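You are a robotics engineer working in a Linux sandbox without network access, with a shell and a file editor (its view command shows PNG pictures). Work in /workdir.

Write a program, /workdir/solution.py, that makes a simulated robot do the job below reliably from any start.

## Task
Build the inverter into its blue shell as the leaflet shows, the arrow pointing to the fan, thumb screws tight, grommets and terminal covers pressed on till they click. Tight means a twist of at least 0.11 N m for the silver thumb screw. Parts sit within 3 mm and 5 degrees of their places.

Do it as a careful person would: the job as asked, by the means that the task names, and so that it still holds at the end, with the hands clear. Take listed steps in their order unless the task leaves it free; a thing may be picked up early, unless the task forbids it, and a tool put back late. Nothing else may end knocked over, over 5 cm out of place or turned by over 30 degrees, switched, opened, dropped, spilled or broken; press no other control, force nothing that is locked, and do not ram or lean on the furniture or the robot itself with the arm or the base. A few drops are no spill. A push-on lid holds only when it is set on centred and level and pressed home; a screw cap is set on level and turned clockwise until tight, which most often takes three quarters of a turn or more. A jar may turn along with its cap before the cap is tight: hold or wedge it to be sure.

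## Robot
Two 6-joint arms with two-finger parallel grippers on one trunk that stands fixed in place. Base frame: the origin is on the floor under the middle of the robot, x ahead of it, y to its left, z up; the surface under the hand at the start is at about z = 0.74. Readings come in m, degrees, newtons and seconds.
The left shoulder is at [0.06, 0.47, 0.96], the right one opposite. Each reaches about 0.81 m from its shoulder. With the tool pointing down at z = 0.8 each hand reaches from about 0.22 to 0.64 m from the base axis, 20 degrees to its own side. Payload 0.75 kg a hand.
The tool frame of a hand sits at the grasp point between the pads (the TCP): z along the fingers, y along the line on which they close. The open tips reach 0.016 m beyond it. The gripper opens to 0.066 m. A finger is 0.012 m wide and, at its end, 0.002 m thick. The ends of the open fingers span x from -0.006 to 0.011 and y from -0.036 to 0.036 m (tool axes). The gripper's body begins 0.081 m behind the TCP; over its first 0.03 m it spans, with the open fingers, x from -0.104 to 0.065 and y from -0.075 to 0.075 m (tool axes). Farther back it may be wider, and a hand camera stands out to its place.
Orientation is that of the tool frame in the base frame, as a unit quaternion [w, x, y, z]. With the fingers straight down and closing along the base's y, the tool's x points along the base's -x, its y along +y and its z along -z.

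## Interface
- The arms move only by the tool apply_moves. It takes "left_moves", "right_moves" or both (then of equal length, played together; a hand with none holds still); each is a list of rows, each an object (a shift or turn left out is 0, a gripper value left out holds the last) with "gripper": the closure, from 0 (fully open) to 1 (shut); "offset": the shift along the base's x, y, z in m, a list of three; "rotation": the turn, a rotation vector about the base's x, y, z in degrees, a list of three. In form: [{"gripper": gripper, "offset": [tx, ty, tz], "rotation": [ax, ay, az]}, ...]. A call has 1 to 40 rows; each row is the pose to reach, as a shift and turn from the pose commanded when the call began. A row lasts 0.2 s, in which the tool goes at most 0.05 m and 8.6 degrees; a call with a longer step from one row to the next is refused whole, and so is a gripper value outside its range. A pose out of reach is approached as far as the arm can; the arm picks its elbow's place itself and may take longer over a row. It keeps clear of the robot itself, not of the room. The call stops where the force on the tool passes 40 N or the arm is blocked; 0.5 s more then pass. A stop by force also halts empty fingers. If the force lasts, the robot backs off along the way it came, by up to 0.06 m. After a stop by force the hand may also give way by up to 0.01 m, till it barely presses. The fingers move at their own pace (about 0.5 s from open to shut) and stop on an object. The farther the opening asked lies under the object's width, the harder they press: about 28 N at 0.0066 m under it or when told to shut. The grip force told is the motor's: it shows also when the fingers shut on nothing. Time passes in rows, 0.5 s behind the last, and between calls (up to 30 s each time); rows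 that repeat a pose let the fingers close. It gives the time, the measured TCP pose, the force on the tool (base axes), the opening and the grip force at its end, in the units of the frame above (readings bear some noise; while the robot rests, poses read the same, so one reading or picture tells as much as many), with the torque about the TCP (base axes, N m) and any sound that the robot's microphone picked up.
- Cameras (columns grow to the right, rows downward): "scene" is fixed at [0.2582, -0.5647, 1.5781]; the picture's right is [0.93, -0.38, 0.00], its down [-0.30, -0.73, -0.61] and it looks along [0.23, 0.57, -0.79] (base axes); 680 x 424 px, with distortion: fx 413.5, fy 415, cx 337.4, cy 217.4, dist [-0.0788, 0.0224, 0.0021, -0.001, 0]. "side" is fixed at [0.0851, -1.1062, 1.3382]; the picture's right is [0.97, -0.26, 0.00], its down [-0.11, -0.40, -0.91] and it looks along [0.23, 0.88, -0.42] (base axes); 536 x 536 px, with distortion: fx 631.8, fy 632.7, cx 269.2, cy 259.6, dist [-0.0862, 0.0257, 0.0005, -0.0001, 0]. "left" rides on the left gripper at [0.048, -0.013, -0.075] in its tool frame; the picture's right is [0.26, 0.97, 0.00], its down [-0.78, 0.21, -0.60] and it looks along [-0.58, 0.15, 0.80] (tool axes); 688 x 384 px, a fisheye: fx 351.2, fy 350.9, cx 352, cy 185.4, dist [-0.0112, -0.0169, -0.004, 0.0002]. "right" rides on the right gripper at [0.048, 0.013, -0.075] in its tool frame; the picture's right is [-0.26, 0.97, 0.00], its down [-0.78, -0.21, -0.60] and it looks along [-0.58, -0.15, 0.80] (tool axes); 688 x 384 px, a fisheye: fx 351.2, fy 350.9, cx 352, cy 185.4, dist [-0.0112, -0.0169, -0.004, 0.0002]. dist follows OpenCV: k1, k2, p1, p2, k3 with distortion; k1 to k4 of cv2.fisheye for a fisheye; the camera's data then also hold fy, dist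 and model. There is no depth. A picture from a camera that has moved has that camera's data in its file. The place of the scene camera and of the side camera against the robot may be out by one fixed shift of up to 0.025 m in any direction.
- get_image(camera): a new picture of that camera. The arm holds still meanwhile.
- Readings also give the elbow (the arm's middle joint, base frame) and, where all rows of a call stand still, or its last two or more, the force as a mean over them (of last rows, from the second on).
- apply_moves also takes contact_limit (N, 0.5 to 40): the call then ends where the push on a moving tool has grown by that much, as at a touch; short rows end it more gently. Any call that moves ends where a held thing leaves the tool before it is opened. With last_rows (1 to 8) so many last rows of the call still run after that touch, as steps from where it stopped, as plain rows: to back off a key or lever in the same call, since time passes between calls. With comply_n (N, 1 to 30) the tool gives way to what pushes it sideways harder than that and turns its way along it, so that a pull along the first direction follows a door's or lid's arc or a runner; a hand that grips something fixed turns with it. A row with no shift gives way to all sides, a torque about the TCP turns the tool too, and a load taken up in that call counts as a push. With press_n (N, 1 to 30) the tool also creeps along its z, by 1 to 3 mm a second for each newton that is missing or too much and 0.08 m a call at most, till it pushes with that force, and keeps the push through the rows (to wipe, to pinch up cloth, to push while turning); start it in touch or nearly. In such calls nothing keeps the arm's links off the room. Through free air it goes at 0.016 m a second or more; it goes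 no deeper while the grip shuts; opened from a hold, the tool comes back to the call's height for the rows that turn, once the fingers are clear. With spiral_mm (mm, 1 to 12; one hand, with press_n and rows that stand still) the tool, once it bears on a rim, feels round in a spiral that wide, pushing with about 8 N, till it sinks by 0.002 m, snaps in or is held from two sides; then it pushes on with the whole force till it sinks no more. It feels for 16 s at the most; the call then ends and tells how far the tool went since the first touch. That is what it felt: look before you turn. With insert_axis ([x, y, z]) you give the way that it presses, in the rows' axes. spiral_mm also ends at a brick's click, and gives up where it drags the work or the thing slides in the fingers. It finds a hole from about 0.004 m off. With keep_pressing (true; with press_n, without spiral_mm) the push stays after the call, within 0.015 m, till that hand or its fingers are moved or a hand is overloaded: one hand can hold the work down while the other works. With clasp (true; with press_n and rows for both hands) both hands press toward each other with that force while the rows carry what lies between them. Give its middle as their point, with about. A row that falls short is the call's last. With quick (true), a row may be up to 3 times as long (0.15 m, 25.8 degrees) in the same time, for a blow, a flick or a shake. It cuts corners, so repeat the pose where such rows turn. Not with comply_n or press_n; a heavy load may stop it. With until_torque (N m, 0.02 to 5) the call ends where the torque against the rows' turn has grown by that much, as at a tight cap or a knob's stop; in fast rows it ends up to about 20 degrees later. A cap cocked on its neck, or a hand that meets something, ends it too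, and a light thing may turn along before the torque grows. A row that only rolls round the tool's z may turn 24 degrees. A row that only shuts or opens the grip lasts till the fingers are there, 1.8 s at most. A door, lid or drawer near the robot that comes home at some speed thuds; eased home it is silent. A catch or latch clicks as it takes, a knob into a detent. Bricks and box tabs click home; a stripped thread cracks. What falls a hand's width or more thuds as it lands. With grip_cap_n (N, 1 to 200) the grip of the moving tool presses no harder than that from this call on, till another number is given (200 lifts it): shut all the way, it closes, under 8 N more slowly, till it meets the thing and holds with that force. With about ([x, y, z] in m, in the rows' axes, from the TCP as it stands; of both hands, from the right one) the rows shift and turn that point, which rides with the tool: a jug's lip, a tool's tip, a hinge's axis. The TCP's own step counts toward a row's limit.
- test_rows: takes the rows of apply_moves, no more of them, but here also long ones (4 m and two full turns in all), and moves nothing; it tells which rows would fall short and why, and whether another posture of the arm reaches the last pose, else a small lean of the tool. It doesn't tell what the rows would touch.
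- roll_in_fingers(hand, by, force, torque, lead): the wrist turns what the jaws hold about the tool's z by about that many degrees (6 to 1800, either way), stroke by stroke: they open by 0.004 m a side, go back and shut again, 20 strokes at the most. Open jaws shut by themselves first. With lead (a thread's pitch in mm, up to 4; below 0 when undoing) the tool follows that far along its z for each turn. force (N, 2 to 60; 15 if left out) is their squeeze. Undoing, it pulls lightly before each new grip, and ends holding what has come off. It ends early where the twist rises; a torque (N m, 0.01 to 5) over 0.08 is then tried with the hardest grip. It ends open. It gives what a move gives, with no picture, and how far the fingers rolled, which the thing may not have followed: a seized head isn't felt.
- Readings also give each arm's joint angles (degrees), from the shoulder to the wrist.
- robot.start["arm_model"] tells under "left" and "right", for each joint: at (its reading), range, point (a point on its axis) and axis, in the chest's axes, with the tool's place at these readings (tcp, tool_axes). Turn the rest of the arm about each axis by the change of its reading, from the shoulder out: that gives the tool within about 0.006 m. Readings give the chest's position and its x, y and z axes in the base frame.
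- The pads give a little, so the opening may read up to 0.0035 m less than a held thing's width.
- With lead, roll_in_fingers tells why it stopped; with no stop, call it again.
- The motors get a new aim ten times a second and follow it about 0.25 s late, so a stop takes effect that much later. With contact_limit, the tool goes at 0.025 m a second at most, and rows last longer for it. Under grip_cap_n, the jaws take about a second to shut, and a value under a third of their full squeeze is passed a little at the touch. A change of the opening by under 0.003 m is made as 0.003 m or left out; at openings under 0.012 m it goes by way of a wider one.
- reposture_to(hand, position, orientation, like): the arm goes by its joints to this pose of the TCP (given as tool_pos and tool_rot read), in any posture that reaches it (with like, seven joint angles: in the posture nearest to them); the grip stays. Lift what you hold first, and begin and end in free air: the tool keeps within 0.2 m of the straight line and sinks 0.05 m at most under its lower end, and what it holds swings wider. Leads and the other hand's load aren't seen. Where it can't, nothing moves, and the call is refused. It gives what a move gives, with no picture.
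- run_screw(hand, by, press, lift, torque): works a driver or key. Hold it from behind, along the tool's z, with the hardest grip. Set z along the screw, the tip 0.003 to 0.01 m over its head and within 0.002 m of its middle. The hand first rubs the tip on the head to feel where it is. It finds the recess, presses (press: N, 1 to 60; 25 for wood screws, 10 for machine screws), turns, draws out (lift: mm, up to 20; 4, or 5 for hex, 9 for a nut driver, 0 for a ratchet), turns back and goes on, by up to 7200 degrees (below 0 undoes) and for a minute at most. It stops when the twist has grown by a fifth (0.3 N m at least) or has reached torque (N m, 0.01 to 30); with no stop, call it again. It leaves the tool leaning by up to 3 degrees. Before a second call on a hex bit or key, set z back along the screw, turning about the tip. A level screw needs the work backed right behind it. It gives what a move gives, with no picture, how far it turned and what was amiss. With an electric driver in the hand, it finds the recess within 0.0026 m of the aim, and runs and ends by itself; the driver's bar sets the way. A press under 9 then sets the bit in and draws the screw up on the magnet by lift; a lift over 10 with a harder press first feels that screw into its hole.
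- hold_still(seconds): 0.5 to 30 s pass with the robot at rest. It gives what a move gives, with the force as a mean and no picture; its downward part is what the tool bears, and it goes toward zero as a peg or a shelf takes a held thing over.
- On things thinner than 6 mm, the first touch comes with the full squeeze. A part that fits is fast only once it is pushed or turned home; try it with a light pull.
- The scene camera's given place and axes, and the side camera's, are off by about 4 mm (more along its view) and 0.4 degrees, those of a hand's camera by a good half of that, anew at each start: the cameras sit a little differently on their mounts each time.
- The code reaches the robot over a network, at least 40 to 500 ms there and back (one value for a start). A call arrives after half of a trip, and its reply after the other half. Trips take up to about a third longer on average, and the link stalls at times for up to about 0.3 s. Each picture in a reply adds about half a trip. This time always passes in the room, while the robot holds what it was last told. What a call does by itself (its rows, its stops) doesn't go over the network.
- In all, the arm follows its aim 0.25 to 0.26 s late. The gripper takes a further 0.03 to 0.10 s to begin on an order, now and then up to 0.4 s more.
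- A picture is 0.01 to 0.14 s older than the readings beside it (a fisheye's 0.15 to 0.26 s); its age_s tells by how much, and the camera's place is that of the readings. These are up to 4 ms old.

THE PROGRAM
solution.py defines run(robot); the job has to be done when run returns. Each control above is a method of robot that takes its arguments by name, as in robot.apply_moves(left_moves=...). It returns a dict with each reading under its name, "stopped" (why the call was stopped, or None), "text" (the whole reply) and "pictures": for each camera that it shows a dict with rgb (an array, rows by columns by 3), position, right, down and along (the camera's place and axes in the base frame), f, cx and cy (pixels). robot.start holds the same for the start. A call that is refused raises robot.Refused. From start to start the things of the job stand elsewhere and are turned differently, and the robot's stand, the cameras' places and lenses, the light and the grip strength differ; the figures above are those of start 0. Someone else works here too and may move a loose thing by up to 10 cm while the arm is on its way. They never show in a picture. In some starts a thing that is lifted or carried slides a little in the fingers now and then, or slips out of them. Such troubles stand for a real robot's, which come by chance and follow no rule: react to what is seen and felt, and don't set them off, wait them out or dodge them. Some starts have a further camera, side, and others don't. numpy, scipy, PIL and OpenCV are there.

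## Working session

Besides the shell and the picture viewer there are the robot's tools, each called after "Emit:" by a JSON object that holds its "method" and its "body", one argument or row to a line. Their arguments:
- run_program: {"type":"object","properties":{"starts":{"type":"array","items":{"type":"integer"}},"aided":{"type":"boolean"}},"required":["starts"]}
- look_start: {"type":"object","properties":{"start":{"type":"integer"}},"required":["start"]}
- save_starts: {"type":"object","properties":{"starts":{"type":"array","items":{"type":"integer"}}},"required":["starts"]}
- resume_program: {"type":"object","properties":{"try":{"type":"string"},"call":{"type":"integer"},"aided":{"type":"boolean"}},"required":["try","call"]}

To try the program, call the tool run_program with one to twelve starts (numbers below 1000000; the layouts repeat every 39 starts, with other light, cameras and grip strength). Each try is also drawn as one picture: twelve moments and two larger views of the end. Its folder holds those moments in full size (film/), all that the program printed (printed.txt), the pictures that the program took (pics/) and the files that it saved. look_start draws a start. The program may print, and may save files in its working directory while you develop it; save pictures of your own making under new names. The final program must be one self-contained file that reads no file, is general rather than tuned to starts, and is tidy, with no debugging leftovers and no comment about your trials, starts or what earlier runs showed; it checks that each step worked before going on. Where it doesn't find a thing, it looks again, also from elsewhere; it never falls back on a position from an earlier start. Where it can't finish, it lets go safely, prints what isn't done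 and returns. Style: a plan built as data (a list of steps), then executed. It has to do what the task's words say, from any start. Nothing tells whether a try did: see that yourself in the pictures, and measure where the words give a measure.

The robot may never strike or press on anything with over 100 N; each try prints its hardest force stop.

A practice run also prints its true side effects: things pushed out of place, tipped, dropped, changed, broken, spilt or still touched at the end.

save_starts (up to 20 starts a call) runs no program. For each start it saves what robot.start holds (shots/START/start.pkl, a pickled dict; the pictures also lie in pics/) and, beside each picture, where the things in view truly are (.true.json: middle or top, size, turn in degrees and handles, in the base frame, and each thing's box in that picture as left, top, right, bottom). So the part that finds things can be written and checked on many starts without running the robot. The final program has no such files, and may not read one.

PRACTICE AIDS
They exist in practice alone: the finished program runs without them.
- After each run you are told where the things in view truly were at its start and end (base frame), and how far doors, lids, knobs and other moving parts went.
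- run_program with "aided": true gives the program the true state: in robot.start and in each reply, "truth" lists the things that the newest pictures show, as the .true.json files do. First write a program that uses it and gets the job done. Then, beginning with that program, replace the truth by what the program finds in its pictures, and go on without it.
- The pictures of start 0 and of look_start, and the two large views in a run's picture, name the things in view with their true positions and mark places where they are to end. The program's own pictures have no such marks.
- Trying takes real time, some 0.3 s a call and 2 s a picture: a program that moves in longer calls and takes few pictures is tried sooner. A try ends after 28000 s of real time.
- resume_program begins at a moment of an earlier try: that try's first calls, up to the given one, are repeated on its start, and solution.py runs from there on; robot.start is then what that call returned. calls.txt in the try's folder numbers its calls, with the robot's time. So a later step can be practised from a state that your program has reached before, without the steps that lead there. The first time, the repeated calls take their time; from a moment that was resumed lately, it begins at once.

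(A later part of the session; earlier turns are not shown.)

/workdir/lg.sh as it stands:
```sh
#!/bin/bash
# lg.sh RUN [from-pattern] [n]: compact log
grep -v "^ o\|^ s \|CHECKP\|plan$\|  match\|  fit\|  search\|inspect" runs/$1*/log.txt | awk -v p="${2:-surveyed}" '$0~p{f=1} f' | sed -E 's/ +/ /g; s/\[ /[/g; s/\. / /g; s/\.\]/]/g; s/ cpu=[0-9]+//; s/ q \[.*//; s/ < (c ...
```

```bash
cd /workdir && cat src/n_skill.py && cat exp/hook.py
```

```text
# ---------------------------------------------------------------- picking up and putting down

TIPS = pose(PINCH) @ turn(X, 180)
SHORT = 0.0025  # how far above an entry a part is lined up


def sight(cell, arm, thing):
    """Observe a thing that ought to be in view, and give it up for lost if it is not."""
    view = cell.observe(arm, thing)
    glinting = thing.kind is SCREW and thing.rest is SCREW.rests[0] and Chart(thing.pose[:3, 3], 0.005, MM).share([view], "silver").mean() > 0.5
    if not (glinting or set(cell.riders(thing)) & set(view.fits)):
        thing.lose()
        raise Trouble("the %s is not where it was" % thing.name)


def close_in(cell, leg):
    """Bring the open fingers round a thing and shut them."""
    arm, thing, grasp = leg.arm, leg.thing, leg.grasp
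    thing.respin(inv(thing.pose) @ leg.pick if thing.kind.sides > 1 else np.eye(4))

    def goal(short):
        return thing.pose @ grasp.T @ shift(z=-short)

    planned = goal(0)
    cell.attempt = arm, planned
    cell.travel(arm, goal(0.04), grasp.opening)
    for short, pace in ((0.015, 0.025), (0, 0.006)):
        sight(cell, arm, thing)
        if max(np.divide(gap_between(planned, goal(0)), (0.012, 14))) > 1:
            raise Trouble("the %s lies otherwise than it seemed" % thing.name)
        arm.glide(goal(short), pace=pace, free=short > 0)
    arm.settle(goal(0) @ TIPS, TIPS, (1.0, 1.0, 0.6 if grasp.width < 2 or thing.kind is PAD else 0.8, 1.5, 1.5, 1.5), tries=8)
    arm.grip(0)
    if not holds(arm, grasp):
        arm.grip(grasp.opening)
        arm.draw_back(0.04)
        thing.loosen(thing.play())
        raise Trouble("the fingers did not shut on the %s as they should" % thing.name)


def holds(arm, grasp):
    return min(grasp.width - 2, 0.85 * grasp.width - 1) < arm.gap < grasp.width + 1.2 if grasp.width else arm.gap > 2


def pick(cell, leg):
    """Take hold of a thing and lift it."""
    arm, thing, pinch = leg.arm, leg.thing, leg.grasp.T @ pose(PINCH)
    close_in(cell, leg)
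    slid = twist(inv(thing.pose @ pinch) @ arm.tool.pose @ pose(PINCH)) * (1, 0, 1, 0, 1, 0)
    held = pose(PINCH) @ inv(untwist(slid)) @ inv(pinch)
    thing.put(arm.tool, held, carried(inv(held) @ pose(PINCH), doubt([1.2, 0.4, 1.2], [1.5, 3, 1.5])))
    arm.load, arm.leg, arm.busy, thing.haunts = thing, leg, True, [thing.middle]
    arm.glide(pose(thing.kind.rise * Z if thing.rest else 0.03 * thing.pose[:3, 2]) @ arm.tool.pose, pace=0.012, free=False)
    if thing.kind.small:
        arm.draw_back(0.02)
    check_load(cell, arm)


def check_load(cell, arm, *doubted):
    """Observe, and make sure that the hand still holds its part. The liner is too thin to show in the fingers' gap."""
    thing, view = arm.load, cell.observe(arm, *doubted)
    gone = thing.kind is LINER and np.percentile(Chart(thing.middle, 0.025, MM).share([view], "pale"), 80) < 0.4
    if gone or not holds(arm, arm.leg.grasp):
        arm.unload()
        thing.lose()
        raise Trouble("the %s has left the fingers" % thing.name)


class Berth:
    """A held part and the place that it is going to."""

    def __init__(self, cell, leg):
        self.cell, self.arm, self.thing, self.site, self.lean = cell, leg.arm, leg.thing, leg.site, np.eye(4)
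        self.host, self.entry, self.place, self.opening = leg.site.host, leg.site.entry, leg.place, leg.grasp.opening
        self.clicked = False

    @property
    def lead(self):
        return self.thing.T @ self.entry.lead

    @property
    def axis(self):
        return (self.host.pose @ self.place)[:3, 2]

    @property
    def off(self):
        """The part's twist from its place."""
        return twist(inv(self.host.pose @ self.place @ self.lean) @ self.thing.pose)

    def goal(self, height):
        """The tool's pose with the part that far out of its place."""
        return self.host.pose @ self.place @ shift(z=height) @ self.lean @ inv(self.thing.T)

    def look(self):
        check_load(self.cell, self.arm, self.cell.one(LOWER))

    def approach(self):
        self.cell.attempt = self.arm, self.goal(0)
        self.cell.travel(self.arm, self.goal(self.entry.heights[0] + self.entry.hover))
        self.look()

    def enter(self, height):
        """Line the part up over a height at which it may catch, and take it a little way past."""
        arm = self.arm
        arm.glide(self.goal(height + 0.006), pace=0.012, free=height == self.entry.heights[0])
        for _ in range(1 + (self.site.entry is not FLAT_ENTRY)):
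            self.look()
            arm.settle(self.goal(height) @ self.lead, self.lead, self.entry.slack, SHORT)
        arm.advance(self.lead, min(SHORT + 0.003, self.off[2] + 0.001))

    def rub(self, force, reach):
        self.arm.rub(self.goal(self.off[2] - 0.0015), self.lead, force, reach)

    def sink(self, depth):
        """Ease the part down to a height, rubbing it free where it catches. Tells whether it got there."""
        rubs, stride, flat = 0, 0.003, self.entry.heights[0] == 0
        for _ in range(15):
            height = max(depth, self.off[2] - stride)
            self.arm.glide(self.goal(height), pace=0.003, free=False)
            if height > depth and self.off[2] < height + stride / 2:
                stride = 0.008
                continue
            if height == depth or rubs % 2:
                self.look()
            if self.off[2] < max(depth, 0) + (0.0035 if flat else 0.0012 + 0.0004 * min(rubs, 3)):
                return True
            if flat or rubs == 4:
                break
            self.rub(2 + 1.5 * rubs, 0.0015 + 0.0005 * rubs)
            rubs, stride = rubs + 1, 0.004
        return False

    def back_out(self):
        self.arm.glide(self.goal(self.entry.heights[0] + 0.012), pace=0.006, free=False)

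    def work_in(self, depth):
        """Take the part past each height at which it may catch, and down to a depth."""
        heights = self.entry.heights
        for _ in range(3):
            for height, stop in zip(heights, [h + 0.006 for h in heights[1:]] + [depth]):
                self.enter(height)
                if not self.sink(stop):
                    break
            else:
                return
            self.back_out()
        raise Trouble("the %s does not go in" % self.thing.name)

    def insert(self, depth=-0.001):
        self.approach()
        self.work_in(depth)

    def release(self, opening=None):
        """Open the fingers, and take the part to stay where it is, or to drop flat if it leans."""
        arm, thing, rest = self.arm, self.thing, self.site.rest
        arm.relax()
        arm.grip(opening or self.opening)
        arm.unload()
        if rest:
            thing.lie(self.host.pose @ self.place, rest, *((3, 5) if self.host is self.cell.bench else (1, 1)))
        else:
            off = self.off * ((0, 0, self.off[2] > 0, 0, 0, 0) if thing.kind.small else (0.5, 0.5, 0, 0, 0, 0.5))
            thing.put(self.host, self.place @ untwist(off * (self.lean[2, 2] == 1)), 0)
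            thing.loosen(thing.play())
        thing.rest, thing.seat, self.lean = rest, self.site.seat, np.eye(4)
        self.cell.one(LOWER).loosen(self.cell.one(LOWER).leeway([0.7, 0.7, 0], [0, 0, 0.4]))

    def let_go(self, opening=None):
        self.release(opening)
        self.arm.draw_back(0.035)

    def seen(self):
        """Whether the part shows about where it was let go, from here or else from other sides."""
        cell, thing = self.cell, self.thing
        view = cell.observe(self.arm, thing)
        for astray in (0, 1):
            if thing not in view.fits:
                thing.loosen(astray * thing.leeway([3, 3, 5], 5))
                view = cell.look_at(thing.middle, 0.14 + 0.8 * thing.shape.radius, thing, unlike=view)
        return thing in view.fits

    def confirm(self):
        if not self.seen():
            self.thing.lose()
            raise Trouble("the %s is not to be seen in its place" % self.thing.name)

    @property
    def home(self):
        """Whether the part is believed to sit in its place."""
        if self.thing.kind.small:
            return abs(self.off[2]) < (0.0022 if self.thing.kind is SCREW else 0.0013)
        return norm(self.off[:3] * (1, 1, 0.8)) < 0.0028 and np.degrees(norm(self.off[3:])) < 4.5


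def anchored(leg):
    """The leg with its place told in the frame of the site's host, so that it follows what is learnt of the host."""
    return leg._replace(place=inv(leg.site.host.pose) @ leg.place)


def shift_part(cell, leg):
    """Carry a part to a site where it rests."""
    leg = anchored(leg)
    pick(cell, leg)
    berth = Berth(cell, leg)
    berth.insert()
    berth.let_go()
    if leg.site.rest.lying or not berth.seen():
        leg.thing.lose()
        if not seek(cell, leg.thing):
            raise Trouble("the %s is nowhere to be seen" % leg.thing.name)


def fetch(cell, step):
    """Get a part for a step into the hand that can build it in, by way of other sites if need be. Returns the last leg."""
    parts, host = loose(cell, step.kind), cell.one(step.host)
    for _ in range(5):
        sites = resting_sites(cell, parts)
        goals = [Site(host.pose @ (seat if host.kind is LOWER else inv(host.seat) @ seat), np.inf, host, step.entry, None, seat) for seat in free_seats(cell, step)]
        _, legs = Relay(cell, parts, sites + goals, step.steepest).way(np.r_[np.full(len(sites), np.inf), np.zeros(len(goals))])
        if not legs:
            if not (step.kind.small and any(set_aside(cell, part, cell.one(LOWER).pose[None], True) for part in parts)):
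                break
        elif len(legs) == 1:
            leg = anchored(legs[0])
            pick(cell, leg)
            return leg
        else:
            shift_part(cell, legs[0])
            parts = [legs[0].thing]
    raise Trouble("there is no way to bring the %s" % step.kind.name)


def set_aside(cell, thing, sweep, rough=False):
    """Take a small part out of the way of the case, best to where both hands reach it. Tells whether there was a way."""
    sites = [site for site in resting_sites(cell, [thing]) if not rough or site.rest.lying]
    if not sites or rough and not (thing.rest and thing.rest.lying):
        return False
    relay, points = Relay(cell, [thing], sites, rough=rough), np.array([site.T[:3, 3] for site in sites])
    reach = np.minimum(np.minimum.reduceat(relay.cost.min(axis=2), relay.first)[1:], 3).sum(axis=1) / 2
    prices = np.where([site.host is cell.bench for site in sites], 3 + reach + under(points, sweep, 0.07).any(axis=0), 0)
    _, legs = relay.way(np.where(in_the_way(cell, points, sweep).any(axis=0), np.inf, relay.fees[1:] + prices))
    if legs:
        shift_part(cell, legs[0])
    return bool(legs) or not rough and set_aside(cell, thing, sweep, True)


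def slide(cell, move):
    """Drag the case along the bench."""
    arm, case = move.leg.arm, move.leg.thing
    close_in(cell, move.leg)
    try:
        for stop in [*move.sweep[3:-2:3], move.leg.place, move.leg.place]:
            if max(np.divide(gap_between(case.pose, stop), (0.005, 4))) > 1:
                hold = inv(case.pose) @ arm.tool.pose
                pull = arm.yielding(3.5 * unit((stop @ hold - arm.tool.pose)[:3, 3]), PINCH)
                arm.play([aim + pull for aim in arm.aims_for(arm.line(stop @ hold, 0.012))[:-1]])
                arm.relax()
                case.lie(levelled(arm.tool.pose @ inv(hold)), case.rest, 3, 3)
                cell.observe(arm, case)
    finally:
        arm.grip(move.leg.grasp.opening)
        case.loosen(case.leeway([1.5, 1.5, 0], [0, 0, 1]))
        arm.draw_back(0.05)
    sight(cell, arm, case)


def stand_case(cell, stances, steps):
    """Move the case, as far as that helps, to where the hands reach what comes next. Small parts are kept clear of it."""
    stuck = []
    for _ in range(20):
        move = stances.move(steps, stuck)
        sweep = move.sweep if move else cell.one(LOWER).pose[None]
        later = [t for t in cell.things if t.kind.small and t.seat is None and (move or t.kind is not steps[0].kind)]
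        blocking = [t for t in later if t not in stuck and in_the_way(cell, t.middle[None], sweep).any()]
        if blocking:
            stuck += [] if set_aside(cell, blocking[0], sweep) else blocking[:1]
        elif move is None:
            return
        elif move.leg.site.entry:
            shift_part(cell, move.leg)
        else:
            slide(cell, move)
import pickle,time as _time,traceback,glob,sys
np.set_printoptions(linewidth=200,precision=1,suppress=True)
SIX=np.array([1e3,1e3,1e3,57.3,57.3,57.3])
NOTE=['']; COUNT=[0]; LOG=open('log.txt','w'); CALLS={'n':0,'t':0,'truth':[]}; KEEP=True; CELL=[None]
def say(*a): print(*a,file=LOG); LOG.flush()
def note(*a): NOTE[0]=' '.join(str(x) for x in a); say(f'== t={CALLS["t"]:.0f} c={CALLS["n"]} cpu={_time.process_time():.0f}',NOTE[0])
def short(t): return {'lower shell':'low','upper shell':'up','circuit board':'board','thermal pad':'pad','fan end':'fan','outlet end':'out','grommet':'gro','thumb screw':'scr','red cover':'red','black cover':'blk'}.get(t.name,t.name)+(str(CELL[0].all(t.kind).index(t)) if t.kind.count>1 else '')
def true_near(t):
    key=t.name.split()[-1] if t.kind in(BOARD,PAD,SCREW,RED_COVER,BLACK_COVER) else t.name.split()[0]
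    c=[x for x in CALLS['truth'] if key in x['name']]
    if not c: return ''
    x=min(c,key=lambda x:norm(np.array(x['centre'])-t.middle)); return f"true{(np.array(x['centre'])*1e3).round()} y{x['yaw']} t{x['tilt']}"
def true_off(t):
    key=t.name.split()[-1] if t.kind in(BOARD,PAD,SCREW,RED_COVER,BLACK_COVER) else t.name.split()[0]
    c=[x for x in CALLS['truth'] if key in x['name']]; L=[x for x in CALLS['truth'] if 'lower' in x['name']]
    if not c or not L or t.seat is None: return true_near(t)
    x=min(c,key=lambda x:norm(np.array(x['centre'])-t.middle)); L=L[0]
    d=apply(turn(Z,-L['yaw']),np.subtract(x['centre'],L['centre']))+LOWER.shape.middle-apply(t.seat,t.shape.middle)
    return f"TRUEOFF{d*1e3} y{(x['yaw']-L['yaw']+45)%90-45:.0f} t{x['tilt']}"
def where(t): return f'{short(t)}{(t.middle*1e3).round()} y{heading(t.pose[:3,0]):.0f} t{angle_between(t.pose[:3,2],Z):.0f}' if not t.lost else short(t)+' lost'
class Spy:
    def __init__(s,robot): s.r=robot; s.start=robot.start; s.Refused=robot.Refused
    def __getattr__(s,name):
        def call(**k):
            try: r=getattr(s.r,name)(**k)
            except s.Refused as e: say('   !! REFUSED',name,e); CALLS['n']+=1; raise
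            CALLS['n']+=1; CALLS['t']=r.get('time',CALLS['t'])
            if CALLS['t']>LIMIT: raise SystemError('time limit')
            if name=='get_image': CALLS['truth']=r.get('truth',[])
            extra=[l for l in r['text'].split('\n') if l and not l.startswith(('time','left_','right_','left joints','right joints','chest','stops so far','truth'))]
            if extra and name!='get_image': say('   !!',r.get('time'),' | '.join(extra)[:300])
            return r
        return call
def _overlay(view,items,scale=1.5):
    im=cv2.resize((255*(view.rgb[:,:,::-1]/255.)**.75).astype(np.uint8),None,fx=scale,fy=scale,interpolation=cv2.INTER_CUBIC)
    for shape,T,col in items:
        Tc=inv(view.T)@T; P=apply(Tc,shape.samples[shape.outline(inv(Tc)[:3,3]),:3]); uv=((view.pixels(P[P[:,2]>.01])+.5)*scale).astype(int)
        uv=uv[(uv>=0).all(1)&(uv<im.shape[1::-1]).all(1)]; im[uv[:,1],uv[:,0]]=col
    return im
def around(owner,name):
    def deco(f):
        old=getattr(owner,name) if owner else globals()[name]
        new=lambda *a,**k: f(old,*a,**k)
        setattr(owner,name,new) if owner else globals().__setitem__(name,new)
    return deco
@around(Cell,'observe')
def _(old,self,arm,*a):
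    before={t:t.pose for t in self.things}; tool=arm.tool.pose
    v=old(self,arm,*a); COUNT[0]+=1; v.n=COUNT[0]
    def mv(t): return norm((apply(inv(arm.tool.pose)@t.pose,t.shape.middle)-apply(inv(tool)@before[t],t.shape.middle)))*1e3
    say(f' o{COUNT[0]} {arm.side[0]} '+' '.join(f'{short(t)}:{f.cover:.2f}/{mv(t):.1f}' for t,f in v.fits.items())+' | '+' '.join(f'{short(t)}:{f.cover:.2f}({f.seen})' for t,f in v.missed.items() if f.seen>12))
    pickle.dump(dict(T=v.T,M=arm.camera.T,gap=arm.gap,side=arm.side,things=[(t.name,t.pose) for t in self.things],fits=[self.things.index(t) for t in v.fits],missed=[self.things.index(t) for t in v.missed],note=NOTE[0],time=CALLS['t'],tool=arm.tool.pose,load=arm.load and self.things.index(arm.load),pic=CALLS['pic'],greys=arm.greys,truth=CALLS['truth'],bounds=[([o.corners*1e3 for o in sh.solids],T) for sh,T in self.bounds]),open(f'o{COUNT[0]:03d}.pkl','wb'))
    return v
@around(Arm,'take')
def _(old,self,picture): CALLS['pic']=dict(picture,rgb=cv2.imencode('.png',picture['rgb'],[16,1])[1]); return old(self,picture)
N=[0]; NUD=open('nudges.txt','w'); STE=open('steers.txt','w')
@around(Arm,'settle')
def _(old,self,goal,spot,*a,**k):
    N[0]=0; r=old(self,goal,spot,*a,**k); say(f' s n={N[0]} left={r:.2f}',-twist(inv(self.tool.pose@spot)@goal)*SIX); return r
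@around(Arm,'nudge')
def _(old,self,step):
    q=self.q; old(self,step); N[0]+=1; NUD.write(' '.join(f'{x:.3f}' for x in np.r_[N[0],step,self.q-q,self.bias,self.drag])+'\n'); NUD.flush()
@around(Arm,'steer')
def _(old,self,path,gap=None,free=True):
    q=self.q; b=self.bias.copy(); d=self.drag.copy(); old(self,path,gap,free); late=path[-1]-([q]+list(path))[len(path)//2]
    if free: STE.write(self.side+' '+(short(self.load) if self.load else '-')+' '+' '.join(f'{x:.3f}' for x in np.r_[path[-1],late,self.q-path[-1],b,d])+'\n'); STE.flush()
def _trouble(self,*a):
    Exception.__init__(self,*a); say('   TROUBLE',a,'@',' < '.join(f.name for f in traceback.extract_stack()[-2:-14:-1] if f.name not in('_','<lambda>')))
Trouble.__init__=_trouble
@around(None,'search')
def _(old,views,kind,*a):
    r=old(views,kind,*a); say('  search',kind.name,' '.join(f'{m.score:.2f}/{m.gain*1e6:.0f}@{m.T[0,3]:.3f},{m.T[1,3]:.3f}' for m in r)); return r
@around(None,'inspect')
def _(old,cell,thing,kind,spot):
    note('inspect',thing.name,spot*1e3); old(cell,thing,kind,spot); say('  ->',where(thing),true_near(thing))
@around(None,'oriented')
def _(old,views,kind,T):
    say('  match',kind.name,round(sys._getframe(2).f_locals['found'].score,2)); return old(views,kind,T)
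@around(Cell,'measure_in')
def _(old,self,view,things,*a):
    old(self,view,things,*a)
    if sys._getframe(2).f_code.co_name=='inspect': say('  fit',[round(f.cover,2) for f in view.fits.values()],[round(f.cover,2) for f in view.missed.values()])
@around(None,'close_in')
def _(old,cell,leg):
    a=leg.arm; note('take',where(leg.thing),a.side,'tilt',steepness(leg.grasp),'w',leg.grasp.width,'q',a.joints_for(leg.pick@leg.grasp.T)); old(cell,leg)
    say('  shut',f'{a.gap:.1f}',twist(inv(leg.thing.pose@leg.grasp.T@TIPS)@a.tool.pose@TIPS)*SIX,where(leg.thing),true_near(leg.thing))
@around(None,'pick')
def _(old,cell,leg):
    old(cell,leg); say('  inhand',f'{leg.arm.gap:.1f}',twist(leg.grasp.T@leg.thing.T)*SIX)
@around(Berth,'approach')
def _(old,self):
    note('bring',short(self.thing),'to','seat' if self.site.seat is not None else 'bench' if self.host is self.cell.bench else 'strip',(self.host.pose@self.place)[:3,3]*1e3,'q',self.arm.joints_for(self.goal(0))); old(self)
def _state(b,tag): say(f'  {tag}',b.off*SIX,'F',b.arm.force,f'gap {b.arm.gap:.1f}')
@around(Berth,'enter')
def _(old,self,h): old(self,h); _state(self,f'entered {h}')
@around(Berth,'sink')
def _(old,self,h): r=old(self,h); _state(self,f'sunk {r}'); return r
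@around(None,'press')
def _(old,b,home,point,most,*a):
    arm=b.arm; play=arm.play; row=[]
    def spy(*a,**k):
        try: play(*a,**k)
        finally: row.append(f'{arm.force@b.axis:.0f}/{norm(arm.force):.0f}:{1e3*b.axis@(apply(arm.tool.pose,point)-apply(home,point)):.1f}')
    arm.play=spy
    try: return old(b,home,point,most,*a)
    finally: del arm.play; say('  press',most,' '.join(row),b.clicked)
@around(None,'poke')
def _(old,b): note('poke',short(b.thing)); old(b)
@around(Berth,'seen')
def _(old,self):
    r=old(self); say('  result',short(self.thing),r,self.off*SIX,true_off(self.thing)); return r
@around(None,'wind')
def _(old,arm,angle,*a):
    r=old(arm,angle,*a); say(f'  wind {angle:.0f}',' '.join(f'{x:.3f}' for x in r),f'gap {arm.gap:.1f} F',arm.force); return r
@around(None,'take_head')
def _(old,b,angle): r=old(b,angle); say('  head',b.off[:3]*1e3,true_off(b.thing)); return r
@around(Berth,'rub')
def _(old,self,*a): h=self.off[2]*1e3; old(self,*a); _state(self,f'rub {a[0]} from {h:.1f}')
@around(None,'slide')
def _(old,cell,move):
    note('slide to',move.leg.place[:2,3],round(heading(move.leg.place[:3,0])),len(move.sweep)); old(cell,move); say('  slid',where(move.leg.thing),true_near(move.leg.thing))
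@around(None,'seek')
def _(old,cell,thing): note('seek',short(thing)); r=old(cell,thing); say('  sought',where(thing),true_near(thing)); return r
# ---- checkpoints
def _names():
    K=[k for k in globals().values() if isinstance(k,Kind)]; return {k.name:k for k in K},[s for st in PLAN for s in st.seats]
def checkpoint(cell):
    K,seats=_names(); F=cell.belief.frames
    if any(a.load for a in cell.arms): return
    d=dict(P=cell.belief.P,bounds=[([o.corners*1e3 for o in sh.solids],T,sh.spacing*1e3) for sh,T in cell.bounds],count=COUNT[0],skip=MINE,n=CALLS['n'],time=CALLS['t'],
      frames=[(f.T,F.index(f.parent) if f.parent else None) for f in F],
      things=[(t.name,next((i for i,r in enumerate(t.kind.rests) if r is t.rest),None),next((i for i,s in enumerate(seats) if s is t.seat),None),t.watched,t.haunts) for t in cell.things],
      arms=[(a.joints.offset,a.q,a.aim,a.aim_known,a.bias,a.drag,a.greys) for a in cell.arms])
    pickle.dump(d,open(f'ck{CALLS["n"]:04d}.pkl','wb')); say('CHECKPOINT',CALLS['n'],CALLS['t'])
def restore(cell,d):
    K,seats=_names()
    for name,r,s,w,ls in d['things']:
        t=cell.add(K[name]); t.rest=None if r is None else t.kind.rests[r]; t.seat=None if s is None else seats[s]; t.watched=w; t.haunts=ls
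    F=cell.belief.frames
    for f,(T,p) in zip(F,d['frames']): f.T=T; f.parent=None if p is None else F[p]
    for a,x in zip(cell.arms,d['arms']): a.joints.offset,a.joints.q,a.aim,a.aim_known,a.bias,a.drag,a.greys=x
    cell.belief.P=d['P']; cell.bounds=[(Shape([Solid(o,'any') for o in sh],sp),T) for sh,T,sp in d['bounds']]; COUNT[0]=d['count']; CALLS['n']=d['n']
@around(None,'stand_case')
def _(old,cell,*a): checkpoint(cell); note('plan'); old(cell,*a)
@around(None,'fetch')
def _(old,cell,step): checkpoint(cell); return old(cell,step)
RESUME=[None]
@around(None,'calibrate')
def _(old,cell):
    CELL[0]=cell
    if not RESUME[0]: old(cell)
@around(None,'survey')
def _(old,cell):
    if RESUME[0]: return restore(cell,RESUME[0])
    old(cell); note('surveyed',' '.join(where(t) for t in cell.things))
SKIP=eval(open('/workdir/exp/skip.txt').read())
@around(None,'carry_out')
def _(old,cell,stances,steps):
    name=steps[0].kind.name
    if name in MINE: return
    if name+'/2' in MINE: steps[0].seats=steps[0].seats[1:3]; steps[0].__dict__.pop('fitting',None)
    TROUBLES[0]=0
    try: old(cell,stances,steps)
    except (Trouble,Enough,cell.robot.Refused) as e: print('FAILED',name,e); say('FAILED',name,e); TROUBLES[0]=-9; clear_away(cell)
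    say('STEP',name,f'{CALLS["t"]:.0f}')
class Enough(Exception): pass
TROUBLES=[0]
@around(None,'clear_away')
def _(old,cell):
    TROUBLES[0]+=1
    if TROUBLES[0]>5 and sys._getframe(2).f_code.co_name=='carry_out': raise Enough('enough')
    old(cell)
_print=print
def print(*a,**k):
    if k or not str(a[0]).startswith(('Done','Trying')): _print(*a,**k)
MINE=[]; LIMIT=4600
@around(None,'run')
def _(old,robot):
    if robot.start['time']>0:
        for f in sorted(glob.glob('/workdir/runs/*/ck*.pkl'))[::-1]:
            d=pickle.load(open(f,'rb'))
            if all(np.abs(np.delete(robot.start[s+'_joint angles'],2)-x[1]).max()<.6 for s,x in zip(('left','right'),d['arms'])) and abs(d['time']-robot.start['time'])<3: RESUME[0]=d; say('resumed',f); break
        else: print('no checkpoint',robot.start['time']); return
        robot.start['pictures']=pickle.load(open('/workdir/shots/0/start.pkl','rb'))['pictures']
    else:
        for s,names in SKIP.items():
            if norm(np.subtract(pickle.load(open(f'/workdir/shots/{s}/start.pkl','rb'))['left_tool_pos'],robot.start['left_tool_pos']))<1e-3: MINE.extend(names)
    if RESUME[0]: MINE.extend(RESUME[0].get('skip',[]))
    try:
        old(Spy(robot)); CALLS['truth']=robot.get_image(camera='scene').get('truth',[])
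        for t in CELL[0].things:
            if t.seat is not None: say('FINAL',short(t),true_off(t))
    except Exception: say(traceback.format_exc()); print(traceback.format_exc()[-300:])
    import resource; note('end rss',resource.getrusage(0).ru_maxrss//1024)
```

```bash
cd /workdir && grep -h "FAILED\|STEP" runs/035_start6/log.txt | cut -c1-250; W=220 ./lg.sh 035_start6 "STEP.*screw" 120
```

```text
STEP fan end 391
STEP outlet end 548
STEP upper shell 597
FAILED thumb screw enough
STEP thumb screw 1979
STEP red cover 2312
STEP black cover 2531
STEP thumb screw 1979
== t=1979 c=1072 slide to [0.5 0.1] 15 9
== t=1979 c=1072 take low[407 108 770] y-95 t0 left tilt 0 w 41.6
 shut 41.4 [1.1 0.2 -0.5 -0 -0.2 -0 ] low[406 108 770] y-96 t0 true[409 106 769] y-96 t0
 slid low[470 121 770] y14 t0 true[472 117 769] y14 t0
== t=2018 c=1093 take red[671 -253 750] y-0 t0 right tilt 45 w 18.8
 shut 17.8 [-0.8 -0 -0.6 -0.2 0.5 0.5] red[671 -253 749] y-30 t0 true[393 -187 749] y63 t0
 inhand 17.8 [-0 3.1 -1.5 10.2 -0.4 -0.1]
== t=2041 c=1105 bring red to seat [350.1 61.5 785.4]
== t=2049 c=1107 take low[467 121 770] y15 t0 left tilt 0 w 41.6
 shut 41.4 [0.1 0.1 0.8 -0 -0.1 -0 ] low[468 120 770] y15 t0 true[472 117 769] y14 t0
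 entered 0.017 [-3 -0.6 13.8 -1.4 0.4 -2.4] F [0.7 1.3 -1.5] gap 17.8
 rub 2.0 from 16.0 [-0.3 3.4 9.4 -0 0.1 -0.2] F [-1.2 -2.6 1.1] gap 17.8
 sunk True [2 -0.4 14.1 0.1 0 -0.3] F [0.3 4.8 -1.3] gap 17.8
 !! 2099.2 stopped in row 3 (right hand)
 TROUBLE ('the right hand was stopped in row 3 (right hand)',) @ play < spy < push < press < push_on
 press 25 6/7:11.5 20/21:10.3 23/23:8.3 24/26:-5.8 1/2:-5.9 False
== t=2109 c=1141 poke red
== t=2118 c=1145 take low[470 121 770] y15 t0 left tilt 0 w 41.6
 shut 41.4 [-0.2 0.2 0.7 0 0 -0 ] low[468 119 770] y15 t0 true[471 116 769] y15 t0
 TROUBLE ('the red cover is not where it was',) @ sight < poke < press_home
== t=2149 c=1159 seek red
 -> red[382 6 749] y145 t90 true[393 -187 749] y63 t0
 sought red[382 6 749] y145 t90 true[393 -187 749] y63 t0
== t=2156 c=1163 take red[382 6 749] y145 t90 right tilt 90 w 0
 shut 25.2 [-0.5 1 1.2 0.2 0.1 -0.1] red[383 7 750] y145 t90 true[393 -187 749] y63 t0
 inhand 25.2 [1.1 0 1.4 -0.4 -0.1 0.5]
== t=2184 c=1177 bring red to bench [295 -120 749.4]
 entered 0.0 [-0.5 0.4 -1.5 1.2 0.3 0.3] F [1.2 2.5 -0.2] gap 25.2
 sunk True [-0.8 0.4 -0.9 0 -0.3 -0.1] F [-3 -4.2 -1 ] gap 25.2
== t=2208 c=1188 seek red
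 -> red[295 -119 749] y-2 t90 true[393 -187 749] y63 t0
 sought red[295 -119 749] y-2 t90 true[393 -187 749] y63 t0
== t=2213 c=1192 take red[295 -119 749] y-2 t90 right tilt 80 w 18.8
 shut 17.8 [1 -0.1 0.3 0.1 -0.2 -0 ] red[295 -119 749] y-2 t90 true[393 -187 749] y63 t0
 inhand 17.8 [0 -1.2 0.9 -2.4 0.3 0 ]
== t=2234 c=1201 bring red to seat [348.9 57.4 785.4]
== t=2244 c=1204 take low[469 117 770] y16 t0 left tilt 0 w 41.6
 shut 41.4 [0.7 -0.5 -0.2 -0 0 -0 ] low[469 118 770] y16 t0 true[471 116 769] y15 t0
 entered 0.017 [-1.1 1.2 15.7 1 0.5 -1 ] F [-3.1 -3 -1.1] gap 17.8
 sunk True [0.6 1.1 14.2 0.2 0.2 0 ] F [-3.5 -4.3 -2.5] gap 17.8
 !! 2285.7 heard: snap | stopped in row 5 (right hand)
 TROUBLE ('the right hand was stopped in row 5 (right hand)',) @ play < spy < push < press < push_on
 press 25 13/17:10.2 17/19:2.2 3/5:1.1 True
 result red True [0.2 2.5 -0.3 1.1 0.5 -0 ] TRUEOFF[-24.8 -240.3 -35.5] y-43 t0
STEP red cover 2312
== t=2312 c=1241 take blk[391 -185 749] y0 t0 right tilt 45 w 18.8
 shut 18.1 [1.3 -0.5 0.1 0.1 -0 -0.2] blk[391 -185 749] y-180 t0 true[393 -187 749] y63 t0
 inhand 18.1 [-0.1 -0.5 -0.8 0.8 0.3 -0.1]
== t=2334 c=1251 bring blk to seat [333.2 104 785.5]
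 !! 2340.2 right hand out of reach, approached as far as the arm can: row 22 (row 22: the arm would meet the robot's body; short by 0.012 m and 0.0 degrees)
 TROUBLE ("the right hand was kept back by the robot's own limits",) @ play < steer < go < travel < approach < push_on
== t=2340 c=1252 bring blk to bench [390.7 -184.6 749.5]
 entered 0.013 [0.7 0.3 9.8 -0 0.2 -0.1] F [3.9 5.6 -1.1] gap 18.1
 sunk True [-1.3 -1.4 -0.2 -0.2 0.2 -0.1] F [5.3 6.5 0.6] gap 18.1
 result blk True [-1.4 -2.8 0 0 0 -0 ] true[394 -185 749] y63 t0
== t=2373 c=1271 take blk[392 -182 749] y-180 t0 right tilt 45 w 18.8
 shut 18.1 [0.2 0.1 0.7 0.2 -0.2 0.2] blk[392 -182 750] y-180 t0 true[394 -185 749] y63 t0
 inhand 18.1 [-0.1 0.7 -0.7 1 0.3 -0.1]
== t=2395 c=1282 bring blk to seat [333 103.5 785.5]
 !! 2401.3 right hand out of reach, approached as far as the arm can: row 25 (row 25: the arm would meet the robot's body; short by 0.006 m and 0.0 degrees)
 TROUBLE ("the right hand was kept back by the robot's own limits",) @ play < steer < go < travel < approach < push_on
== t=2401 c=1283 bring blk to bench [392.1 -181.8 749.5]
 entered 0.013 [1.5 1.2 11.9 0.6 -0.3 -0.4] F [-5.7 -8.6 0.3] gap 18.1
 sunk True [0.7 0.2 0.3 0.2 0.2 -0 ] F [-0.5 -0.8 0.4] gap 18.1
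 result blk True [0.8 -0.8 0 0 0 -0 ] true[393 -184 749] y63 t0
== t=2436 c=1303 take blk[391 -181 750] y-180 t0 right tilt 45 w 18.8
 shut 18.1 [-0.3 -0.3 -0.7 0.1 -0.1 -0.3] blk[392 -181 750] y-180 t0 true[393 -184 749] y63 t0
 inhand 18.1 [-0.1 0 0.5 1.4 0.3 -0 ]
== t=2460 c=1315 bring blk to seat [333 103.7 785.5]
== t=2466 c=1317 take low[466 115 770] y17 t0 left tilt 0 w 41.6
 shut 41.4 [-0.7 -0.6 -0.6 -0 0 -0 ] low[466 115 770] y17 t0 true[469 113 769] y16 t0
 entered 0.017 [-3.6 3.3 15 0.1 0.3 -1 ] F [-0.9 -6.9 0.3] gap 18.1
 rub 2.0 from 14.8 [-1.3 2 8.2 -0.3 0.2 0.1] F [-1.5 -5.4 2.6] gap 18.1
 sunk True [1 1.9 13.8 0.5 1.3 0.1] F [1.9 9.1 -0.9] gap 18.1
 !! 2515.9 heard: snap
 press 25 -6/20:4.3 25/30:2.6 8/9:2.7 1/1:2.8 True
 result blk True [0.1 -0.3 -0.1 0 0.2 -0 ] TRUEOFF[1.2 0 1.6] y10 t88
STEP black cover 2531
FINAL up TRUEOFF[-1 0.3 0.6] y0 t0
FINAL fan TRUEOFF[0.2 0.2 1.1] y0 t88
FINAL out TRUEOFF[-0.2 0.1 0.1] y0 t88
FINAL red TRUEOFF[1.2 54.2 1.6] y10 t88
FINAL blk TRUEOFF[1.2 0 1.6] y10 t88
FINAL scr1 TRUEOFF[-0.4 0.5 1.6] y7 t0
== t=2541 c=1360 end rss 312
```

```bash
cd /workdir && W=190 ./lg.sh 035_start6 "STEP upper" 135
```

```text
STEP upper shell 597
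== t=597 c=315 take scr0[305 240 755] y75 t1 left tilt 0 w 14.8
 shut 14.1 [-0.9 -0.2 0.5 0 0.3 -0.5] scr0[305 240 755] y135 t1 true[310 239 754] y-17 t14
 inhand 13.7 [0.9 -0 -0.5 -0 -0.3 0 ]
== t=622 c=326 bring scr0 to seat [352.8 2.1 808 ]
 entered 0.01 [-1 0 7.2 -0.5 1 4.2] F [-0.7 1.2 -1.2] gap 13.7
 sunk True [0.2 -0.1 4.9 -0.4 6.9 -0.3] F [-2.3 1.5 -1.2] gap 13.7
 wind 280 0.070 -0.050 gap 13.3 F [1.9 -3.5 4.9]
 TROUBLE ('the thumb screw is not where it was',) @ sight < tighten
== t=678 c=353 seek scr0
 sought scr0 lost true[288 103 747] y-54 t90
 TROUBLE ('the thumb screw is nowhere to be seen',) @ carry_out
== t=777 c=403 seek scr0
 sought scr0 lost true[288 103 747] y-54 t90
 TROUBLE ('the thumb screw is nowhere to be seen',) @ carry_out
== t=866 c=451 seek scr0
 sought scr0 lost true[288 103 747] y-54 t90
 TROUBLE ('the thumb screw is nowhere to be seen',) @ carry_out
== t=956 c=499 seek scr0
 -> scr0[394 -183 747] y-165 t90 true[376 -16 809] y-61 t90
 sought scr0[394 -183 747] y-165 t90 true[376 -16 809] y-61 t90
== t=1041 c=546 take scr1[302 207 755] y60 t2 left tilt 0 w 14.8
 shut 13.3 [-0.5 2.6 1.2 0.3 -0.1 -0.4] scr1[302 208 755] y-105 t1 true[310 205 754] y-42 t14
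 inhand 13.3 [0.9 0.1 -5.1 -0.2 6.7 -0.1]
== t=1065 c=558 bring scr1 to seat [353.9 1.7 808.3]
 entered 0.01 [-0.5 -0.1 8.8 -0.1 0.5 0.1] F [3.7 -5.4 1 ] gap 13.3
 rub 2.0 from 8.4 [-0.9 1.5 7.1 0.4 -0.1 -0.1] F [-3.4 4.4 6.4] gap 13.3
 rub 3.5 from 7.9 [-1.6 -0.3 1.6 0.2 0.4 -0.2] F [0.3 0.5 7.3] gap 13.3
 sunk True [-2.9 -0.9 0.8 0.1 13.3 -0.3] F [3 -4.3 -0.6] gap 13.3
 wind 280 0.070 0.050 gap 13.7 F [0.7 -3.6 6 ]
 head [-0.2 -0.1 2.1] TRUEOFF[-0.1 -0.6 4.6] y-26 t0
 wind 279 0.040 0.030 gap 13.3 F [1.4 -4.8 1.4]
 head [-0.2 -0.2 2.4] TRUEOFF[-0.1 -0.6 4.6] y-31 t0
 wind 280 -0.010 -0.020 gap 13.3 F [0.7 -2.2 0.6]
 head [-0.3 -0 2 ] TRUEOFF[-0.1 -0.6 3.6] y-38 t0
 wind 279 0.050 0.070 gap 13.3 F [-5.1 8.2 -0.5]
 head [-0.3 0.1 1.8] TRUEOFF[-0.1 -0.6 3.6] y39 t0
 wind 280 0.020 0.050 gap 13.3 F [-1.8 2.7 0.2]
 head [-0.3 0.1 1.5] TRUEOFF[-0.1 -0.6 2.6] y31 t0
 wind 279 0.010 0.040 gap 13.3 F [3 -4.7 2.1]
 head [-0.3 0.1 1 ] TRUEOFF[-0.1 -0.6 2.6] y27 t0
 wind 279 0.030 0.060 gap 13.3 F [-1.5 2.2 -0.7]
 head [-0.2 0.1 0.5] TRUEOFF[-0.1 -0.6 1.6] y18 t0
 wind 280 0.030 0.090 gap 13.3 F [0.5 -1.6 -0.6]
 head [-0.2 0.1 0.1] TRUEOFF[-0.1 -0.6 1.6] y35 t0
 !! 1265.4 stopped in row 7 (left hand): the held thing left the tool; the commanded pose is now the measured one
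 TROUBLE ('the left hand was stopped in row 7 (left hand): the held thing left the tool; the commanded pose is now the measured one',) @ play < wind < tighten
 head [-0.2 0.1 -0.2] TRUEOFF[-0.3 -0.9 1.6] y34 t0
 wind 255 0.170 0.140 gap 13.3 F [-2 2.1 4.1]
 head [-0.2 0.1 -0.8] TRUEOFF[-0.5 -0.2 1.6] y8 t0
 !! 1309.1 stopped in row 6 (left hand): the held thing left the tool; the commanded pose is now the measured one
 TROUBLE ('the left hand was stopped in row 6 (left hand): the held thing left the tool; the commanded pose is now the measured one',) @ play < wind < tighten
 head [-0.1 0.2 -1 ] TRUEOFF[0.4 0.9 1.6] y8 t0
 wind 101 0.150 0.150 gap 13.3 F [-3.7 6.5 -0.2]
 result scr1 True [-0.1 0.2 -0.8 0.4 0.1 0 ] TRUEOFF[0.5 -0.1 1.6] y6 t0
== t=1339 c=728 take scr2[272 142 747] y-71 t90 left tilt 90 w 14.8
 shut 13.3 [-0.1 -0.3 -0.5 0.2 0.1 0.3] scr2[272 142 747] y-71 t90 true[276 140 747] y21 t90
 inhand 13.3 [-0.1 0.3 -0.1 -0.8 0.1 0.1]
== t=1362 c=741 bring scr2 to bench [540 230 747.4]
 entered 0.0 [-1.5 -1.5 -1.9 -0 -0.4 -0.3] F [-4.7 2 -1 ] gap 13.3
 sunk True [1.1 -0.2 -1.5 1.6 -0 0.2] F [-5.9 3.6 0.2] gap 13.3
== t=1386 c=753 seek scr2
 -> scr2[535 222 747] y151 t90 true[540 219 747] y151 t90
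 sought scr2[535 222 747] y151 t90 true[540 219 747] y151 t90
== t=1392 c=757 take scr2[535 222 747] y151 t90 left tilt 45 w 14.8
 shut 13.3 [0.4 -0.5 0.4 -0.2 -0.2 0 ] scr2[535 222 747] y-29 t90 true[540 219 747] y151 t90
 inhand 13.3 [0.1 -0 -1.5 0.9 -0 0.1]
== t=1413 c=766 bring scr2 to strip [305.8 209 761.1]
 entered 0.010000000000000002 [1.4 -0.2 8.2 1.4 0.1 -3.1] F [-4.2 1.9 -0.4] gap 13.3
 sunk True [0.1 0.8 -0.1 0.4 -0 0.2] F [-1.7 0.4 -0.5] gap 13.3
 result scr2 False [-0 -0 -0 -0 0 -0] true[266 161 747] y73 t90
== t=1464 c=795 seek scr2
 -> scr2[262 162 747] y74 t90 true[266 161 747] y73 t90
 sought scr2[262 162 747] y74 t90 true[266 161 747] y73 t90
== t=1471 c=799 take scr2[262 162 747] y74 t90 left tilt 90 w 14.8
 shut 13.3 [0.1 -0.9 0.7 -0.1 0.2 -0.2] scr2[262 162 747] y-106 t90 true[266 161 747] y73 t90
 inhand 13.3 [0.1 2.7 -0.6 1.5 0.1 0.1]
== t=1491 c=808 bring scr2 to bench [540 230 747.4]
 entered 0.0 [-0.6 0.1 -1.3 -0.3 0.4 0.3] F [-1.1 -0.7 -1.1] gap 13.3
 sunk True [-0.6 -0.3 -1.2 0.1 -0.2 0.2] F [0.8 0.2 -1 ] gap 13.3
== t=1510 c=819 seek scr2
 -> scr2[536 225 747] y150 t90 true[540 221 747] y149 t90
 sought scr2[536 225 747] y150 t90 true[540 221 747] y149 t90
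== t=1516 c=823 take scr2[536 225 747] y150 t90 left tilt 45 w 14.8
 shut 13.3 [-0.2 0.9 -0.1 0.1 0.2 0 ] scr2[536 225 747] y-30 t90 true[540 221 747] y149 t90
 inhand 13.3 [0.1 0.5 -0.4 1.5 -0.1 0.1]
== t=1536 c=834 bring scr2 to strip [305.8 209 761.1]
 entered 0.010000000000000002 [1.7 -0.7 7.6 2 -0.1 -6.1] F [-1.2 0.8 -1.2] gap 13.3
 sunk True [-0.8 0.5 0.8 0.2 0 0.2] F [-3 1.4 0.4] gap 13.3
 result scr2 False [-0 -0 -0 0 -0 -0] true[258 158 747] y45 t90
== t=1600 c=868 seek scr2
 -> scr2[254 160 747] y43 t90 true[258 158 747] y45 t90
 sought scr2[254 160 747] y43 t90 true[258 158 747] y45 t90
== t=1606 c=872 take scr2[254 160 747] y43 t90 left tilt 70 w 14.8
 shut 13.3 [-0.4 -0.1 -0.5 0.1 0.2 -0 ] scr2[254 160 747] y44 t89 true[258 158 747] y45 t90
 inhand 13.3 [0.1 0.3 -0.1 0.4 0.4 -0.1]
== t=1624 c=882 bring scr2 to bench [575 230 747.4]
 entered 0.0 [-2.6 4 -2.1 0.2 -0.2 -0.4] F [-0.4 0.2 -1 ] gap 13.3
 sunk True [-1.7 1 -0.8 -0.1 0 -0.3] F [-2.6 0.6 -0.6] gap 13.3
== t=1646 c=893 seek scr2
 -> scr2[578 222 747] y180 t90 true[582 218 747] y-179 t90
 sought scr2[578 222 747] y180 t90 true[582 218 747] y-179 t90
 TROUBLE ('there is no way to bring the thumb screw',) @ fetch
== t=1660 c=900 take scr2[578 222 747] y180 t90 left tilt 45 w 14.8
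 shut 13.3 [0.5 0.9 -0.4 0.2 -0.3 -0.3] scr2[578 222 747] y-0 t90 true[582 218 747] y-179 t90
 inhand 13.3 [0 -1 -0.8 1.1 0.3 -0 ]
== t=1680 c=909 bring scr2 to strip [305.8 209 761.2]
 entered 0.010000000000000002 [0.6 -0.8 7.7 1.9 0.4 -1.6] F [0.1 -1.2 -1 ] gap 13.3
 sunk True [-2.8 0 0.8 0.2 0.3 0.3] F [3.2 -1.7 1.5] gap 13.3
 result scr2 False [-0 -0 -0 -0 0 -0] true[274 151 747] y63 t90
== t=1726 c=936 seek scr2
 -> scr2[270 152 747] y62 t90 true[274 151 747] y63 t90
 sought scr2[270 152 747] y62 t90 true[274 151 747] y63 t90
== t=1732 c=940 take scr2[270 152 747] y62 t90 left tilt 90 w 14.8
 shut 13.3 [-0 0.5 0.4 0 0.1 0 ] scr2[270 152 747] y63 t90 true[274 151 747] y63 t90
 inhand 13.3 [0 -0.5 -0.2 0.7 0 -0 ]
== t=1751 c=951 bring scr2 to bench [540 230 747.4]
 entered 0.0 [-0.4 0.9 -1.3 -0.1 -0.5 0 ] F [2 -2 -2] gap 13.3
 sunk True [-0.2 0.3 -0.8 -0.2 0.2 -0.1] F [0 0.5 -1.1] gap 13.3
== t=1770 c=962 seek scr2
 -> scr2[536 224 747] y150 t90 true[541 221 747] y150 t90
 sought scr2[536 224 747] y150 t90 true[541 221 747] y150 t90
== t=1775 c=966 take scr2[536 224 747] y150 t90 left tilt 45 w 14.8
 shut 13.3 [0.6 0.2 -0.2 0.1 0 -0.2] scr2[536 224 747] y-30 t90 true[541 221 747] y150 t90
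 inhand 13.3 [0.1 -0.7 -1.1 1.4 -0 0.1]
== t=1798 c=976 bring scr2 to strip [305.8 209.1 761.2]
 entered 0.010000000000000002 [2.8 -0.7 5.8 1.6 -0.5 -1.8] F [0.2 0 -1.9] gap 13.3
 rub 2.0 from 1.6 [0.6 2.1 0.6 0.4 -0.1 -0 ] F [-0.7 -0.6 9.8] gap 13.3
 sunk True [0.6 2.2 -1.5 1.4 -0.4 0.2] F [-5.1 1.6 3.7] gap 13.3
 result scr2 False [-0 0 -0 -0 0 -0] true[268 177 747] y94 t90
== t=1844 c=1001 seek scr2
 -> scr2[263 178 747] y93 t91 true[268 177 747] y94 t90
 sought scr2[263 178 747] y93 t91 true[268 177 747] y94 t90
== t=1850 c=1005 take scr2[263 178 747] y93 t91 left tilt 90 w 14.8
 shut 13.3 [-0.2 -0.4 -0.1 -0.1 -0 0.2] scr2[263 178 747] y-87 t91 true[268 177 747] y94 t90
```

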